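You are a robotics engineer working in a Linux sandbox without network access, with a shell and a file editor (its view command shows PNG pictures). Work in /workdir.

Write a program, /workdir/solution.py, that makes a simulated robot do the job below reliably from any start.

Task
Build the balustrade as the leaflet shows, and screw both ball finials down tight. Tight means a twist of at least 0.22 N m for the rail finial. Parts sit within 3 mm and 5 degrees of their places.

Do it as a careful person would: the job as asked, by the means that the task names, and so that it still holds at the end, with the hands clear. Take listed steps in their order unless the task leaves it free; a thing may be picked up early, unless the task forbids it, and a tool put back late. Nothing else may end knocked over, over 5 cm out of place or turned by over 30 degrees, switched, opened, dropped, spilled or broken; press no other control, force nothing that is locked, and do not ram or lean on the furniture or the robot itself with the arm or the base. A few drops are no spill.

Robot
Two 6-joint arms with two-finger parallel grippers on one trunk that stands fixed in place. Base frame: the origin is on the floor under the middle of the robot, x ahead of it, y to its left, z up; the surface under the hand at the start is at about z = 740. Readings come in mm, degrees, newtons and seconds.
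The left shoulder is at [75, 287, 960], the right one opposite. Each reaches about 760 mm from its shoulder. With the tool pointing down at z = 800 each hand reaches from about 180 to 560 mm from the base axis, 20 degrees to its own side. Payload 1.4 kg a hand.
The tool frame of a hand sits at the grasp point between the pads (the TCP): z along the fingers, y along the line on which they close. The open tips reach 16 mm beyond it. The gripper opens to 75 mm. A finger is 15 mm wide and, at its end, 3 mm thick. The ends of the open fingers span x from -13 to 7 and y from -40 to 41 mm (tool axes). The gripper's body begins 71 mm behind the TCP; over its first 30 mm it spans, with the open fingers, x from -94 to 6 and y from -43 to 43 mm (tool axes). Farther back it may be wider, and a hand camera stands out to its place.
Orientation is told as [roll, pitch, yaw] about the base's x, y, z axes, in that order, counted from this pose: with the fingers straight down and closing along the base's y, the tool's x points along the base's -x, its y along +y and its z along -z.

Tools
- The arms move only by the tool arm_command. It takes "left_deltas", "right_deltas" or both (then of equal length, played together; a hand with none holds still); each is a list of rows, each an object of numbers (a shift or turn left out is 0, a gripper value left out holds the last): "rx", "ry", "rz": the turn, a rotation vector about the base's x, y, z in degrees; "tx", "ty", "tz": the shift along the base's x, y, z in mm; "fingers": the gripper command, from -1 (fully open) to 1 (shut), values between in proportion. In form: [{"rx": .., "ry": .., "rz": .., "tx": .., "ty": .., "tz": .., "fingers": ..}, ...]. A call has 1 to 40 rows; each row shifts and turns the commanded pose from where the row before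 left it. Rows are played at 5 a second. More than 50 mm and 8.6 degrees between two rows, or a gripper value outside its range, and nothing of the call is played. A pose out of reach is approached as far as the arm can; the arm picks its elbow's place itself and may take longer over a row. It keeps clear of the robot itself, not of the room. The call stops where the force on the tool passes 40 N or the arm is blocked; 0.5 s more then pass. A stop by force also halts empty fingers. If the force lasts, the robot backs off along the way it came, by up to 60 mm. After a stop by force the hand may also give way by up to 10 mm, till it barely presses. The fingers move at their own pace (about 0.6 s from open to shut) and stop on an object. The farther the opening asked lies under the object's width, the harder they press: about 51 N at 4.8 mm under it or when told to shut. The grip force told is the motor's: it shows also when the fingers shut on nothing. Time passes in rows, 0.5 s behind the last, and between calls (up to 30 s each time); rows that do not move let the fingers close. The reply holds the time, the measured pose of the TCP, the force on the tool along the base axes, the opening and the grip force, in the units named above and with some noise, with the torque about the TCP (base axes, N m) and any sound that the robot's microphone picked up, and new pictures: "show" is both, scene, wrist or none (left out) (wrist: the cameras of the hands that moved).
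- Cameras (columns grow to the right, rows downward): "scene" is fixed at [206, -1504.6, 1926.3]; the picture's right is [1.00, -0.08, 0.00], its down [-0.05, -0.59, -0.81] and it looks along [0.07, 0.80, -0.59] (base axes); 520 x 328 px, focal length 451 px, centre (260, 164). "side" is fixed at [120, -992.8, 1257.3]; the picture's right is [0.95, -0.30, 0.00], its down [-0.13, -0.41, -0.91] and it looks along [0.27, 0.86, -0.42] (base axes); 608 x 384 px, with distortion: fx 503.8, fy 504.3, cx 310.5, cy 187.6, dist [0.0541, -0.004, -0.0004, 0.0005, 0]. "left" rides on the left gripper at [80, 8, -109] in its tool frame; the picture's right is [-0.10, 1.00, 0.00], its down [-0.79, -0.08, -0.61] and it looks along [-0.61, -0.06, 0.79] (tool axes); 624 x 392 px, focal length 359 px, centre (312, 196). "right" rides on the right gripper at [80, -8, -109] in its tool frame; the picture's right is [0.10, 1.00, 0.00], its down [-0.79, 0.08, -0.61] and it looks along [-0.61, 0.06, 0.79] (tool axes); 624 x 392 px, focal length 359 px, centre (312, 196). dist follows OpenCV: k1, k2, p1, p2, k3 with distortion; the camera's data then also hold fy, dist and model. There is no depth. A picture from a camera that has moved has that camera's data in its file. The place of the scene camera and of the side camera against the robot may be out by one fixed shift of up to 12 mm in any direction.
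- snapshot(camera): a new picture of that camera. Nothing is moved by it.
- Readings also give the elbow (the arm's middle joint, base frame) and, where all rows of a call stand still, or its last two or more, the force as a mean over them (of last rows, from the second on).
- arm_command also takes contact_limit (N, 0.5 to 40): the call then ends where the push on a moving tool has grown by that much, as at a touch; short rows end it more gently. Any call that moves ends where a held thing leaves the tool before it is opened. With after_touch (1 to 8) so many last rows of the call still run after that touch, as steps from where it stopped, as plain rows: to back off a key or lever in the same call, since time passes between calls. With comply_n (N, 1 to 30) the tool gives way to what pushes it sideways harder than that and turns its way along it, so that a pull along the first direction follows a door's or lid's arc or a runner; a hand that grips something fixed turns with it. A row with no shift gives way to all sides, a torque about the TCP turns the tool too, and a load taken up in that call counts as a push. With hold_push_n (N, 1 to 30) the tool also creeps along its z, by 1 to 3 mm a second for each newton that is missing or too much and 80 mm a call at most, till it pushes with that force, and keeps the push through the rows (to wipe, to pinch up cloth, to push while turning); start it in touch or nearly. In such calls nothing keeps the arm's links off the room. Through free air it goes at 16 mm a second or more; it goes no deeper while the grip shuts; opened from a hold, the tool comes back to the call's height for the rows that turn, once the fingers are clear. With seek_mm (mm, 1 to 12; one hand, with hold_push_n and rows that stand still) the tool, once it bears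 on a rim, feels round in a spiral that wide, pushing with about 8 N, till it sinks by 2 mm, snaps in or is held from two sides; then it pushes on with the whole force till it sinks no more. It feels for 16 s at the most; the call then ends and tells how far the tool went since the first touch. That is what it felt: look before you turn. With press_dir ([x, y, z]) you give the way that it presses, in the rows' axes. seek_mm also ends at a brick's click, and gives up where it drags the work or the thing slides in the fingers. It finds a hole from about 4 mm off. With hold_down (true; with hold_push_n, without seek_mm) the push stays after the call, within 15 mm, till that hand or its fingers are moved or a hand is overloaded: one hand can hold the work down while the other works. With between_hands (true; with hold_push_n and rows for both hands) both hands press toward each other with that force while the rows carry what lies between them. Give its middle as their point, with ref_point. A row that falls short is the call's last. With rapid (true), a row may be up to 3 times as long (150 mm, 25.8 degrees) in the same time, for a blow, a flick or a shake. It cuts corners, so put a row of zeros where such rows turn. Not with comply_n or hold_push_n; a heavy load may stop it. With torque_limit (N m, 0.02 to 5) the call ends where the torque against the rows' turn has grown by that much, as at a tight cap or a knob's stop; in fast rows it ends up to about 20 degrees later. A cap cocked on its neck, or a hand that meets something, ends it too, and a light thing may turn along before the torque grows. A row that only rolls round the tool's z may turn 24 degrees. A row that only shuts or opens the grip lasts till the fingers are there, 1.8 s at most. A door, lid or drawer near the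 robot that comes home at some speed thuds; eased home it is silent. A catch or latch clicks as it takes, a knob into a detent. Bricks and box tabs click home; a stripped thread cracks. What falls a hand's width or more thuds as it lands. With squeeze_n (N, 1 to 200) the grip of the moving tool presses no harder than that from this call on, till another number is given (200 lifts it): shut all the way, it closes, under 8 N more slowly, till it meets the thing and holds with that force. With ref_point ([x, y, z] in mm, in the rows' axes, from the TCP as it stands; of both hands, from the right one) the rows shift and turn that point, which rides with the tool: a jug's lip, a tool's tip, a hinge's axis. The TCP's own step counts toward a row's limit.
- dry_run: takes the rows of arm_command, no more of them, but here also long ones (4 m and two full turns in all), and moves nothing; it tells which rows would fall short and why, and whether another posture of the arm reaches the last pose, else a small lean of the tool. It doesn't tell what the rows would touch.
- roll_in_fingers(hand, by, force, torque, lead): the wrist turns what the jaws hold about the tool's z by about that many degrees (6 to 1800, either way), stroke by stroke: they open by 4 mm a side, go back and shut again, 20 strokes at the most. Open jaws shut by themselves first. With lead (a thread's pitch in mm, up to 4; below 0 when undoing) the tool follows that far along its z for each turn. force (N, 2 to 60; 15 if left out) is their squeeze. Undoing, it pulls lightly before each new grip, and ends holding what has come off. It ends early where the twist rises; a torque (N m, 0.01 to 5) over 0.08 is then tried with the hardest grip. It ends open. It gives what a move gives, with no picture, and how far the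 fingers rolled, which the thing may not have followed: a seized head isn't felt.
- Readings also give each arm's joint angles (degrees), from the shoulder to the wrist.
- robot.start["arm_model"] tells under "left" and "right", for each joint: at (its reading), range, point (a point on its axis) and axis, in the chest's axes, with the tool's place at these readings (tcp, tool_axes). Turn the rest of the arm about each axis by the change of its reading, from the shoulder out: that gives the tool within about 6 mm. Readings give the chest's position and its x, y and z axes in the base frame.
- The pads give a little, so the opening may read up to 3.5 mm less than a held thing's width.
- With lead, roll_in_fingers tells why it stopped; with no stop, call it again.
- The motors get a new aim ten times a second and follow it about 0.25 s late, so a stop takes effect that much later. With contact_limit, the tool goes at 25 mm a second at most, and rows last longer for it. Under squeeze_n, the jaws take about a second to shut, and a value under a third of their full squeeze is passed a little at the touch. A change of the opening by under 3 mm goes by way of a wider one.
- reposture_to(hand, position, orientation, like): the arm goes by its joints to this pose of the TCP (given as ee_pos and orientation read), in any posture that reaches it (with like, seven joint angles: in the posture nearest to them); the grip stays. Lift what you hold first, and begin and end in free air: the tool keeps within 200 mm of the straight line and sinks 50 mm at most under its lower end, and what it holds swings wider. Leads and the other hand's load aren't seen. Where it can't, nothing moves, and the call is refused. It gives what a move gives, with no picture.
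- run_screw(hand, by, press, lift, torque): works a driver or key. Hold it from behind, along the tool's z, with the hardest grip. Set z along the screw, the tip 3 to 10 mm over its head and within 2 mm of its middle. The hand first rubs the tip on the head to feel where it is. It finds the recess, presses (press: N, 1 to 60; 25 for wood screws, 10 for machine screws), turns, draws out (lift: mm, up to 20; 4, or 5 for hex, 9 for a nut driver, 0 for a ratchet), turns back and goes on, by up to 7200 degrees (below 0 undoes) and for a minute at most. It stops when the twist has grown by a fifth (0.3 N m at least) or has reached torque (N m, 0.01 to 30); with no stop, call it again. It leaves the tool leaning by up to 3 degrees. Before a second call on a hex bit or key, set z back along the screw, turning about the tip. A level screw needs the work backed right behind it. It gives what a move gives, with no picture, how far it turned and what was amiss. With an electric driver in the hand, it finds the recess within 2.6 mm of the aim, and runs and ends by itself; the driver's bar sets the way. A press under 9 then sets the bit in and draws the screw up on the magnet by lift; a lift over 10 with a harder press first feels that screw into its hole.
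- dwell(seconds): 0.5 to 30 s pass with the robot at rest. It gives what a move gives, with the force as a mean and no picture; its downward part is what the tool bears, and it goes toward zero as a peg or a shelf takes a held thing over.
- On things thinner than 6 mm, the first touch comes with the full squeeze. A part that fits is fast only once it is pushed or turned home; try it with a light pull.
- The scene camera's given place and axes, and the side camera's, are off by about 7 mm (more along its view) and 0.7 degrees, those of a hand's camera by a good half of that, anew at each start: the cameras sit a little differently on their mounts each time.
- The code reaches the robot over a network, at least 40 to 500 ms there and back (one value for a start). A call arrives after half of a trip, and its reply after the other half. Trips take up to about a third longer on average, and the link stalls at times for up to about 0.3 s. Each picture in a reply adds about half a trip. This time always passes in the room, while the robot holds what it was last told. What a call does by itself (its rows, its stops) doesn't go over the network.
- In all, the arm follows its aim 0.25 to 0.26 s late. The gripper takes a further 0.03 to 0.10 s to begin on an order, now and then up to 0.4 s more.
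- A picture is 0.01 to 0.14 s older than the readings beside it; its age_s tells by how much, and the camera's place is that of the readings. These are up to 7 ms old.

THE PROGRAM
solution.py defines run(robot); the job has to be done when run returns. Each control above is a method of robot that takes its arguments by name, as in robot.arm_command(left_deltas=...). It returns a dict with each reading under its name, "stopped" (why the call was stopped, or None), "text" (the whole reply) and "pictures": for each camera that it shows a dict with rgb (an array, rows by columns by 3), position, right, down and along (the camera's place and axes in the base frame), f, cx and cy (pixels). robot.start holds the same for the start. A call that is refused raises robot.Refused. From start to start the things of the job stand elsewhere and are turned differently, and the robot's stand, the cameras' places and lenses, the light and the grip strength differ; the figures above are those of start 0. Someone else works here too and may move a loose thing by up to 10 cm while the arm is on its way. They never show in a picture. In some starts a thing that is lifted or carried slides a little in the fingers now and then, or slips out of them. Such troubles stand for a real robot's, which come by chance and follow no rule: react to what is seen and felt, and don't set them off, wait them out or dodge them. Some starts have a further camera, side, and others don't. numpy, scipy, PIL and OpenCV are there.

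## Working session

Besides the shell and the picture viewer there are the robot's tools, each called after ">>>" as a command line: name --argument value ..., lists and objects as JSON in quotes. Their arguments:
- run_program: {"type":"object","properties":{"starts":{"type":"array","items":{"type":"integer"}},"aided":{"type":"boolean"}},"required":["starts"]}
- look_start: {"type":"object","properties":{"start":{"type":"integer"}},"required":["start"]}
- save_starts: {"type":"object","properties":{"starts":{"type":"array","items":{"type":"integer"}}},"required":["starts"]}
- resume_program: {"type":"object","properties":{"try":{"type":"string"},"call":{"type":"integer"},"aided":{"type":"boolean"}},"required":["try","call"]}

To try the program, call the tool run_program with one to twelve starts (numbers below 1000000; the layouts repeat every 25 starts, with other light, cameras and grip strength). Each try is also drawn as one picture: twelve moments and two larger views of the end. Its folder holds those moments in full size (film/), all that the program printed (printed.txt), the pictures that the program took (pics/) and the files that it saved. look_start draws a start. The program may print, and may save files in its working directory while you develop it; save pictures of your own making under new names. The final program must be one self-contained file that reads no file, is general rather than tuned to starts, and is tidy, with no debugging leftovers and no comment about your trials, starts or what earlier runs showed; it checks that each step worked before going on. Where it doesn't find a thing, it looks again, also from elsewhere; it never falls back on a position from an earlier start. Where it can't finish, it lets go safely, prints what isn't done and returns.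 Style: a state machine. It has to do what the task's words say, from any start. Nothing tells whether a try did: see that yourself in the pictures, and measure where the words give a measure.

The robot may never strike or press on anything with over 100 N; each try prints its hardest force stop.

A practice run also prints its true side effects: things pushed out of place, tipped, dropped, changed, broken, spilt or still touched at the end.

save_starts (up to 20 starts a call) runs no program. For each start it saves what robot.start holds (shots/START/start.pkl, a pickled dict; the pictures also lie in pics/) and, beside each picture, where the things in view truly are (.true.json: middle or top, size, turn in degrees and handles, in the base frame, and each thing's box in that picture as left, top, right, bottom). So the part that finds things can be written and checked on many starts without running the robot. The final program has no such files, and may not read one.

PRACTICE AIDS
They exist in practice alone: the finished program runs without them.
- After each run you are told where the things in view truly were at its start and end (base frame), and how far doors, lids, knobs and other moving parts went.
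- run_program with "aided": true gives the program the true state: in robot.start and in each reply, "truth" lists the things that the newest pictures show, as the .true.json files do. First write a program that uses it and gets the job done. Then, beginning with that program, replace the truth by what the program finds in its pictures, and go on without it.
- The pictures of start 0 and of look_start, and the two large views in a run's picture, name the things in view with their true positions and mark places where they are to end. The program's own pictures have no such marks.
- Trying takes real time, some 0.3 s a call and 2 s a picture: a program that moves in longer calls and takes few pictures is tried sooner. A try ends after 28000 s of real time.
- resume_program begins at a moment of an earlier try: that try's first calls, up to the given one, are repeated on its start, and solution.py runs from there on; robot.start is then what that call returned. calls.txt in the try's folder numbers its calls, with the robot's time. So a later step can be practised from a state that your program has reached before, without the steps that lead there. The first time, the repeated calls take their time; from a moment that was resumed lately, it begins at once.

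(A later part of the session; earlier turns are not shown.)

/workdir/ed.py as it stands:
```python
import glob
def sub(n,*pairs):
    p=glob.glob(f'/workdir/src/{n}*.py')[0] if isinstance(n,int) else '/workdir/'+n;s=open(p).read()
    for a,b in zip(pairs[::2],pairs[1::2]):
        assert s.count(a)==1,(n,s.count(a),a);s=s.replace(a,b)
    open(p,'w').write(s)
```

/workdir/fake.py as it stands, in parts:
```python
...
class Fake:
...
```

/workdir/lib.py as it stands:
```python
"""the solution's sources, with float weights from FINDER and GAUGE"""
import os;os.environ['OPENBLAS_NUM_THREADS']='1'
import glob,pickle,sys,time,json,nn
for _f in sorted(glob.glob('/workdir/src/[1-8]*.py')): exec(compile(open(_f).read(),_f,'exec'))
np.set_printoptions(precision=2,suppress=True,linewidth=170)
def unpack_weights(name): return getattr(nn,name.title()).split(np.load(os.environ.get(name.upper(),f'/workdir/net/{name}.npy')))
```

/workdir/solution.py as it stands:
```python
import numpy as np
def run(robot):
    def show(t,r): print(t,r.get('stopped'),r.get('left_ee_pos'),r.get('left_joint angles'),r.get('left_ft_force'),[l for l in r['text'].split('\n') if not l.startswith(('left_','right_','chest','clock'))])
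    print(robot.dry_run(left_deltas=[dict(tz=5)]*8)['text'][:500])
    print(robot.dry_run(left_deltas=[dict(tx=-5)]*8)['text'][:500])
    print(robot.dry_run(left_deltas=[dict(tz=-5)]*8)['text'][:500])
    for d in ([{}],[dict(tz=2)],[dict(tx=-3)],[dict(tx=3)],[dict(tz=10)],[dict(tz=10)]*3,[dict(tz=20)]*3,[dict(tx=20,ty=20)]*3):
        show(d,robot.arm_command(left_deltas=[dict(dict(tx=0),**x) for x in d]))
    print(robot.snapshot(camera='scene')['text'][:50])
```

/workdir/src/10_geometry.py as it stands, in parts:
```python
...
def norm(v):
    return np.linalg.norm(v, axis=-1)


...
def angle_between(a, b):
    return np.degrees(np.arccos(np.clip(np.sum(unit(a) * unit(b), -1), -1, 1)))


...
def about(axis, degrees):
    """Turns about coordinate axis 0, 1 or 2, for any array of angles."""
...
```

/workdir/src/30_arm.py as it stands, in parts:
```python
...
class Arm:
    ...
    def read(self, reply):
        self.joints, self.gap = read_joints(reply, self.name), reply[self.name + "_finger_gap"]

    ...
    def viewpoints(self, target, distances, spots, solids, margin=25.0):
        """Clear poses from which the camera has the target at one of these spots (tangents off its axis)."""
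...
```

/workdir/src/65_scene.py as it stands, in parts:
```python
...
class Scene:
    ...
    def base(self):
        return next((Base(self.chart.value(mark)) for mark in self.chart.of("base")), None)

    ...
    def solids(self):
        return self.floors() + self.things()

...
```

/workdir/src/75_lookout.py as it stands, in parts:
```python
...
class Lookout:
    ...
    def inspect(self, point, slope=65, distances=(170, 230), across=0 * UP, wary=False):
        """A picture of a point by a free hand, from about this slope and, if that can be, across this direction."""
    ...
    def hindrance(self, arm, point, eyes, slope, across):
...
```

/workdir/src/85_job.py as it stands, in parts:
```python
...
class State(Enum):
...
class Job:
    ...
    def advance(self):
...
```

View /workdir/v/t.png

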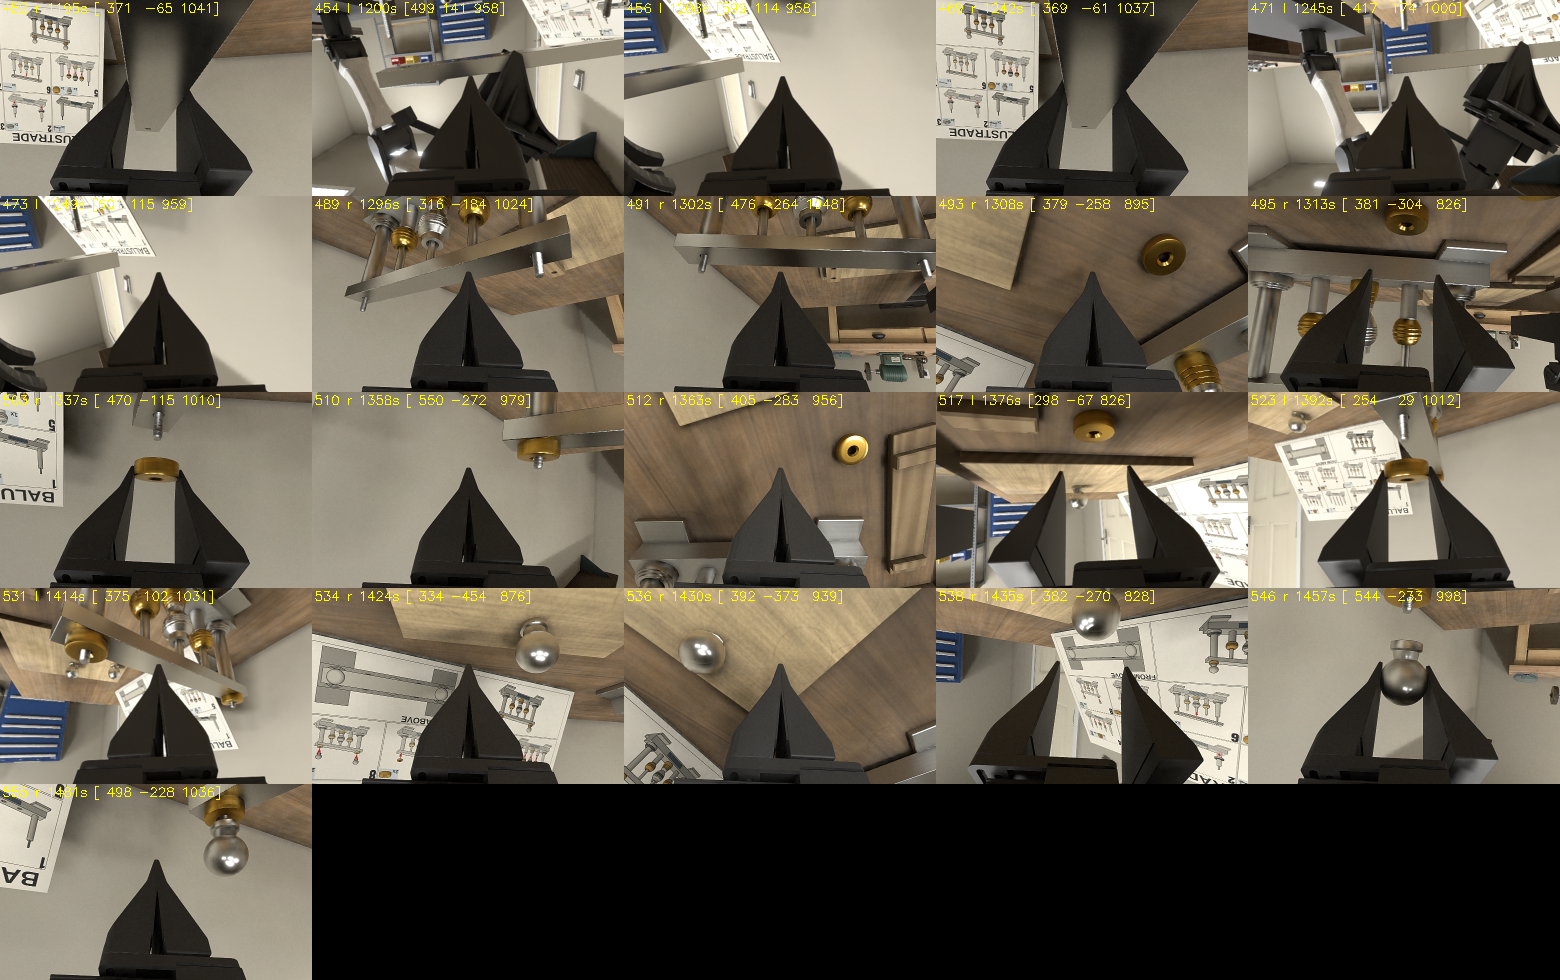

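```bash
cd /workdir && paste <(cut -c1-90 /tmp/e8.txt) <(cut -c25-90 /tmp/e9.txt) | sed 's/  */ /g'; tail -1 /tmp/e8.txt; python3 - <<'E'
from ed import sub
sub(78,'''                        self.lookout.inspect(spot, 45 if arm.held.kind == "rail" else 28, across=sight)
''','''                        self.lookout.inspect(spot, slope, distances, across=sight)
''','''        before = scene.chart.pictures
        for sliding in''','''        before = scene.chart.pictures
        slope, distances = (45, (170, 230, 290, 350)) if arm.held.kind == "rail" else (28, (170, 230))
        for sliding in''')
E
cat > t14.py <<'E'
from fake import *
import fake,builtins
P=builtins.print
for n in map(int,sys.argv[1:]):
    F=fake.F=Fake(n);F.render=0;G['RANDOM']=np.random.default_rng(n);job=F.job=Job(F);G['print']=lambda *a,**k:a[0].startswith('Tro') and P(*a)
    lo=job.lookout;old=lo.inspect
    def insp(point,slope=65,distances=(170,230),**k):
        if len(distances)==4:
            arm=next(a for a in job.arms if not a.held);out=[]
            for D in((170,230),distances):
                j,e=arm.viewpoints(point,np.array(D),PICTURE_SPOTS,job.scene.solids())
                if not len(j): j,e=arm.viewpoints(point,1.6*np.array(D),PICTURE_SPOTS,job.scene.solids())
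                if not len(j): out.append('none');continue
                c=lo.hindrance(arm,point,e,slope,k['across']);b=c.argmin();out.append(f'{len(j)} cost {c[b]:.1f} d {norm(e[b]-point):.0f} slope {90-angle_between(e[b]-point,UP):.0f}')
            P(n,out)
        return old(point,slope,distances,**k)
    lo.inspect=insp
    while job.state is not State.DONE: job.advance()
    P(n,'seated',sum('seated' in t for t in F.T),[x for x in F.notes if 'rail' in x or 'finial' in x or '!' in x],flush=True)
E
(python3 t14.py 12 9 > /tmp/a.txt 2>&1 &); python3 t14.py 20 14; sleep 8; cat /tmp/a.txt
```

```text
helped eye n 2 found 1.00 off 0.8 p90 1.1 dist% -2.7 sd 3.4 blur 1.1	found 1.00 off 0.5 p90 0.6 dist% -1.9 sd 3.8 blur 1.0
helped l-axis n 9 found 1.00 off 16.6 p90 20.8 dist% +0.0 sd 0.0 blur 0.0	found 1.00 off 13.3 p90 16.9 dist% +0.0 sd 0.0 blur 0.0
helped lyingtip n 9 found 1.00 off 0.8 p90 1.2 dist% +1.8 sd 4.5 blur 0.7	found 1.00 off 0.9 p90 1.3 dist% +0.0 sd 4.6 blur 0.7
helped tip n 14 found 0.71 off 0.6 p90 1.2 dist% +2.3 sd 6.8 blur 0.8	found 0.79 off 1.0 p90 1.4 dist% +2.4 sd 4.2 blur 0.8
own bead n 3 found 1.00 off 0.5 p90 0.6 dist% -0.2 sd 0.4 blur 0.5	found 1.00 off 0.5 p90 0.7 dist% +0.0 sd 0.4 blur 0.5
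own collar n 2 found 1.00 off 0.3 p90 0.5 dist% +2.7 sd 0.2 blur 0.4	found 1.00 off 0.4 p90 0.5 dist% +2.5 sd 0.3 blur 0.5
own cover n 8 found 1.00 off 1.0 p90 1.3 dist% -0.1 sd 1.4 blur 0.7	found 1.00 off 1.0 p90 1.4 dist% -0.9 sd 1.3 blur 0.6
own cup n 2 found 1.00 off 0.4 p90 0.5 dist% +2.0 sd 0.2 blur 0.6	found 1.00 off 0.7 p90 0.8 dist% +2.1 sd 0.1 blur 0.6
own eye n 1 found 1.00 off 0.5 p90 0.5 dist% +3.8 sd 0.0 blur 0.7	found 1.00 off 0.7 p90 0.7 dist% +6.9 sd 0.0 blur 0.7
own finial n 2 found 1.00 off 0.7 p90 0.7 dist% +0.2 sd 2.3 blur 0.7	found 1.00 off 0.7 p90 0.7 dist% +0.7 sd 2.5 blur 0.6
own l-axis n 10 found 1.00 off 4.3 p90 5.8 dist% +0.0 sd 0.0 blur 0.0	found 1.00 off 3.1 p90 4.8 dist% +0.0 sd 0.0 blur 0.0
own lyingtip n 11 found 0.91 off 1.1 p90 3.4 dist% +5.0 sd 10.0 blur 1.4	found 0.91 off 1.2 p90 3.5 dist% +3.7 sd 14.5 blur 1.3
own sleeve n 2 found 1.00 off 0.5 p90 0.6 dist% +0.7 sd 0.8 blur 0.5	found 1.00 off 0.5 p90 0.6 dist% +0.9 sd 0.3 blur 0.5
own tip n 13 found 1.00 off 0.8 p90 2.9 dist% -1.4 sd 3.2 blur 0.5	found 1.00 off 0.7 p90 2.9 dist% +0.4 sd 4.1 blur 0.5
own urn n 1 found 1.00 off 1.2 p90 1.2 dist% +0.1 sd 0.0 blur 0.7	found 1.00 off 1.0 p90 1.0 dist% -1.0 sd 0.0 blur 0.6
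seated bead n 10 found 0.90 off 0.3 p90 0.9 dist% +1.0 sd 3.4 blur 0.4	found 0.90 off 0.4 p90 0.7 dist% +0.6 sd 1.6 blur 0.4
seated collar n 9 found 0.89 off 0.2 p90 0.8 dist% +0.2 sd 1.1 blur 0.4	found 0.89 off 0.2 p90 0.7 dist% +0.4 sd 1.0 blur 0.4
seated cover n 76 found 0.99 off 0.7 p90 2.5 dist% +0.3 sd 4.5 blur 0.7	found 0.99 off 0.8 p90 2.7 dist% +1.1 sd 4.3 blur 0.7
seated cup n 7 found 1.00 off 0.5 p90 0.7 dist% +0.7 sd 1.2 blur 0.6	found 1.00 off 0.5 p90 0.7 dist% +0.1 sd 1.8 blur 0.5
seated eye n 4 found 0.75 off 0.4 p90 0.7 dist% -0.7 sd 3.1 blur 0.6	found 0.75 off 0.4 p90 0.5 dist% +1.4 sd 2.8 blur 0.6
seated finial n 6 found 1.00 off 1.0 p90 3.9 dist% -1.1 sd 3.6 blur 0.6	found 1.00 off 0.9 p90 3.7 dist% -0.9 sd 3.7 blur 0.5
seated sleeve n 10 found 1.00 off 0.5 p90 0.6 dist% +0.3 sd 2.6 blur 0.6	found 1.00 off 0.5 p90 1.0 dist% +0.9 sd 3.3 blur 0.6
seated tip n 102 found 0.90 off 0.4 p90 0.9 dist% +5.1 sd 7.7 blur 0.4	found 0.90 off 0.4 p90 0.9 dist% +4.8 sd 8.3 blur 0.4
seated urn n 7 found 1.00 off 0.8 p90 3.3 dist% +3.3 sd 8.0 blur 0.9	found 1.00 off 0.7 p90 2.9 dist% +2.9 sd 6.5 blur 0.9
still eye n 105 found 0.91 off 0.6 p90 1.3 dist% +1.8 sd 4.8 blur 0.5	found 0.90 off 0.6 p90 1.2 dist% +2.2 sd 4.7 blur 0.5
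still hole n 148 found 0.94 off 0.3 p90 0.8 dist% +1.0 sd 6.7 blur 0.3	found 0.93 off 0.4 p90 0.7 dist% +0.1 sd 7.0 blur 0.3
still l-axis n 167 found 1.00 off 5.3 p90 15.1 dist% +0.0 sd 0.0 blur 0.0	found 1.00 off 4.1 p90 13.9 dist% +0.0 sd 0.0 blur 0.0
still lyingtip n 177 found 0.94 off 0.8 p90 1.7 dist% +0.1 sd 6.3 blur 0.6	found 0.93 off 0.9 p90 1.5 dist% +0.5 sd 6.6 blur 0.6
still part n 404 found 0.97 off 0.5 p90 1.6 dist% +1.3 sd 4.0 blur 0.5	found 0.97 off 0.5 p90 1.4 dist% +1.1 sd 4.0 blur 0.5
still shoulder n 116 found 0.94 off 0.5 p90 1.9 dist% +2.7 sd 5.8 blur 0.5	found 0.93 off 0.5 p90 1.7 dist% +3.0 sd 6.2 blur 0.5
still stud n 109 found 0.93 off 0.3 p90 1.2 dist% +0.4 sd 5.5 blur 0.4	found 0.92 off 0.4 p90 1.1 dist% -0.6 sd 5.3 blur 0.4
still tip n 95 found 0.94 off 0.4 p90 0.9 dist% +0.8 sd 5.9 blur 0.4	found 0.94 off 0.4 p90 0.9 dist% -0.2 sd 4.8 blur 0.4
523 false {'eye': 6, 'tip': 28, 'shoulder': 6, 'cover': 5, 'finial': 1, 'stud': 8, 'collar	'eye': 5, 'tip': 25, 'cover': 5, 'stud': 6, 'finial': 2, 'urn': 2,
523 false {'eye': 6, 'tip': 28, 'shoulder': 6, 'cover': 5, 'finial': 1, 'stud': 8, 'collar': 4, 'bead': 1, 'sleeve': 3, 'hole': 4}
Traceback (most recent call last):
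  File "/workdir/t14.py", line 18, in <module>
    while job.state is not State.DONE: job.advance()
                                       ~~~~~~~~~~~^^
  File "/workdir/src/85_job.py", line 40, in advance
    self.state = getattr(self, self.state.name.lower())()
                 ~~~~~~~~~~~~~~~~~~~~~~~~~~~~~~~~~~~~~~^^
  File "/workdir/src/85_job.py", line 82, in place_base
    self.hands.look_at_base(1)
    ~~~~~~~~~~~~~~~~~~~~~~~^^^
  File "/workdir/src/78_hands.py", line 131, in look_at_base
    self.lookout.inspect(scene.base.point(0, 110), 45, (300, 360), scene.base.axes[:, 0])
    ~~~~~~~~~~~~~~~~~~~~^^^^^^^^^^^^^^^^^^^^^^^^^^^^^^^^^^^^^^^^^^^^^^^^^^^^^^^^^^^^^^^^^
TypeError: insp() takes from 1 to 3 positional arguments but 4 were given
Traceback (most recent call last):
  File "/workdir/t14.py", line 18, in <module>
    while job.state is not State.DONE: job.advance()
                                       ~~~~~~~~~~~^^
  File "/workdir/src/85_job.py", line 40, in advance
    self.state = getattr(self, self.state.name.lower())()
                 ~~~~~~~~~~~~~~~~~~~~~~~~~~~~~~~~~~~~~~^^
  File "/workdir/src/85_job.py", line 82, in place_base
    self.hands.look_at_base(1)
    ~~~~~~~~~~~~~~~~~~~~~~~^^^
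  File "/workdir/src/78_hands.py", line 131, in look_at_base
    self.lookout.inspect(scene.base.point(0, 110), 45, (300, 360), scene.base.axes[:, 0])
    ~~~~~~~~~~~~~~~~~~~~^^^^^^^^^^^^^^^^^^^^^^^^^^^^^^^^^^^^^^^^^^^^^^^^^^^^^^^^^^^^^^^^^
TypeError: insp() takes from 1 to 3 positional arguments but 4 were given
```

```bash
cd /workdir && sed -i 's/def insp(point,slope=65,distances=(170,230),\*\*k):/def insp(point,slope=65,distances=(170,230),*A,**k):/; s/return old(point,slope,distances,\*\*k)/return old(point,slope,distances,*A,**k)/' t14.py && python3 - <<'E'
s=open('/workdir/t14.py').read()
s=s.replace("    while job.state is not State.DONE: job.advance()","""    oldt=job.hands.tighten;cnt=[0]
    def tig(seat,finial):
        r=oldt(seat,finial);cnt[0]+=1
        if cnt[0]==1:
            c=F.base['centre'].copy();R=about(2,3.5);d=np.r_[-10,-17,0]*float(os.environ.get('SL',1))
            for t in F.T:
                if t['kind']=='base' or 'seated' in t: t['centre']=c+d+R@(t['centre']-c);t['axes']=R@t['axes']
            return False
        P('base error',(job.scene.base.pose-F.bp().pose+90)%180-90);return r
    job.hands.tighten=tig
    while job.state is not State.DONE: job.advance()""")
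open('/workdir/t14.py','w').write(s)
E
(python3 t14.py 12 > /tmp/a.txt 2>&1 &); python3 t14.py 20; sleep 6; cat /tmp/a.txt
```

```text
20 ['3 cost 9.3 d 230 slope -2', '72 cost 5.3 d 290 slope -3']
20 ['111 cost 4.4 d 230 slope 3', '321 cost 4.4 d 230 slope 3']
Trouble: the finial is not tight yet.
base error [ 0.61 -0.26  0.1 ]
base error [ 0.46 -0.4  -0.12]
20 seated 16 ['rail:2.3/-4', '!TOUCH FIT -2', 'finial:1.3/2', 'finial:2.4/3']
12 ['91 cost 3.8 d 230 slope 12', '283 cost 3.8 d 230 slope 12']
12 ['4 cost 4.9 d 230 slope -3', '43 cost 4.9 d 230 slope -3']
Trouble: the finial is not tight yet.
base error [0.49 1.66 0.38]
base error [ 0.07 -0.04  0.09]
12 seated 16 ['rail:0.2/-3', 'finial:2.0/2', 'finial:2.2/3']
```

```bash
cd /workdir && awk 'length>120{print FILENAME": "FNR}' src/*; python3 build.py && cp solution.py sol_C.py && mkdir -p bak/src_C && cp src/* bak/src_C/ && python3 -c "import ast;ast.parse(open('solution.py').read())" && wc solution.py && ps aux --sort=-%cpu | head -5 && diff <(cat bak/src_B/*) <(cat src/*) | head -300
```

```text
628204 chars
  6679  19511 628204 solution.py
USER       PID %CPU %MEM    VSZ   RSS TTY      STAT START   TIME COMMAND
root         1  0.5  0.3  69192 16244 ?        S<Ll Dec23   6:22 /process_api --firecracker-init --addr 0.0.0.0:2024 --max-ws-buffer-size 32768 --block-local-connections --log-vsock-port 5002 --control-vsock-port 5001 --listen-vsock-port 2024 --tcp-readiness-only --auth-required
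root     18196  0.1  0.0      0     0 ?        I    16:38   0:01 [kdamond.0]
root        15  0.0  0.0      0     0 ?        I    Dec23   0:53 [rcu_preempt]
123,124c123,124
<     def shrunk(self, by):
<         return replace(self, half=tuple(np.subtract(self.half, by)), radius=max(self.radius - by, 0))
---
>     def shrunk(self, by, along=(1, 1, 1)):
>         return replace(self, half=tuple(self.half - by * np.array(along)), radius=max(self.radius - by, 0))
1380c1380,1381
<         return bool(base) and raised and any(norm((point - base.point(x, 0))[:2]) < 10 for x in xs)
---
>         slack = 30 if point[2] > TABLE_Z + STUD_TOP + 8 else 10     # nothing but a stud holds a part that high
>         return bool(base) and raised and any(norm((point - base.point(x, 0))[:2]) < slack for x in xs)
1400a1402,1408
>     def follow_finial(self, seat, finial):
>         """Takes the base to have slid with a finial that is seen well off its stud's line."""
>         slid = (finial.centre - self.base.point(seat.x, 0)) * FLAT
>         if norm(slid) > 5:
>             self.move_base(self.base.pose + slid)
>             self.loosen_base(norm(slid) / 2)
> 
1629c1637,1639
<         places, floors = part.centre + raised[:, None, None] * UP - apply(axes, grips.centres), self.scene.floors()
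---
>         places = part.centre + raised[:, None, None] * UP - apply(axes, grips.centres)
>         brushing = (Part.play - part.play) ** 2 / 16    # a tight grip may also brush the furniture's edges
>         floors = [solid.shrunk(brushing, FLAT) for solid in self.scene.floors()]
1745c1755
<         for moved in [part, replace(part, play=7.0)] + [
---
>         for moved in [part, replace(part, play=7.0), replace(part, play=4.0)] + [
1748c1758
<             risk = 6 + (abs(moved.tilt - part.tilt) - moved.play) / 8
---
>             risk = 6 + (abs(moved.tilt - part.tilt) - moved.play) / 8 + 4 * (moved.play < 5)
2106a2117,2120
>         if norm(arm.pose()[0] - place) < move.rise / 3:
>             arm.note_halt()
>             scene.let_go(arm)
>             raise Trouble(f"the {kind} does not come free")
2111a2126
>         slope, distances = (45, (170, 230, 290, 350)) if arm.held.kind == "rail" else (28, (170, 230))
2118c2133
<                         self.lookout.inspect(spot, 45 if arm.held.kind == "rail" else 28, across=sight)
---
>                         self.lookout.inspect(spot, slope, distances, across=sight)
2254d2268
<         self.scene.marked(self.scene.on_line(seat, seat.z), None, 4.0, 0.5)
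2255a2270,2271
>         self.scene.marked(self.scene.on_line(seat, seat.z), None, [1.5, 1.5, 4], 0.5)
>         self.scene.loosen_base(5)
2290a2307,2314
>     def abandon(self, arm):
>         """Lowers the held part straight down until it meets something, and lets go."""
>         lowest = min(ball[2] - ball[3] for ball in arm.body()[4:])
>         with suppress(Trouble):
>             arm.slide(arm.aimed_pose()[0] + (TABLE_Z - lowest) * UP, step=5, contact_limit=15)
>         self.scene.let_go(arm)
>         self.withdraw(arm)
> 
2331a2356
>     MOST_TROUBLES = 12  # the same for steps that go wrong
2344c2369
<         self.searches = self.pulls = self.attempts = 0
---
>         self.searches = self.pulls = self.attempts = self.troubles = 0
2351c2376
<             self.state = State.RECOVER
---
>             self.state, self.troubles = State.RECOVER, self.troubles + 1
2353c2378
<         if self.patience < 0 and self.state is not State.DONE:
---
>         if (self.patience < 0 or self.troubles > self.MOST_TROUBLES) and self.state is not State.DONE:
2457c2482
<         seat.filled, self.patience = True, self.PATIENCE
---
>         seat.filled, self.patience, self.troubles = True, self.PATIENCE, 0
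2473a2499
>         self.scene.follow_finial(self.seat, finial)
2475c2501,2504
<         if not (self.look_at(self.seat) and tight):
---
>         seen, base = self.look_at(self.seat), self.scene.base
>         with suppress(NoWay):       # the turning may have slid the base
>             self.lookout.inspect(base.point(-self.seat.x, STUD_TOP), 50, across=base.axes[:, 0])
>         if not (seen and tight):
2477c2506
<         self.seat.tight, self.patience = True, self.PATIENCE
---
>         self.seat.tight, self.patience, self.troubles = True, self.PATIENCE, 0
2509a2539,2541
>             with suppress(Trouble, self.robot.Refused):
>                 if arm.held:
>                     self.hands.abandon(arm)
```

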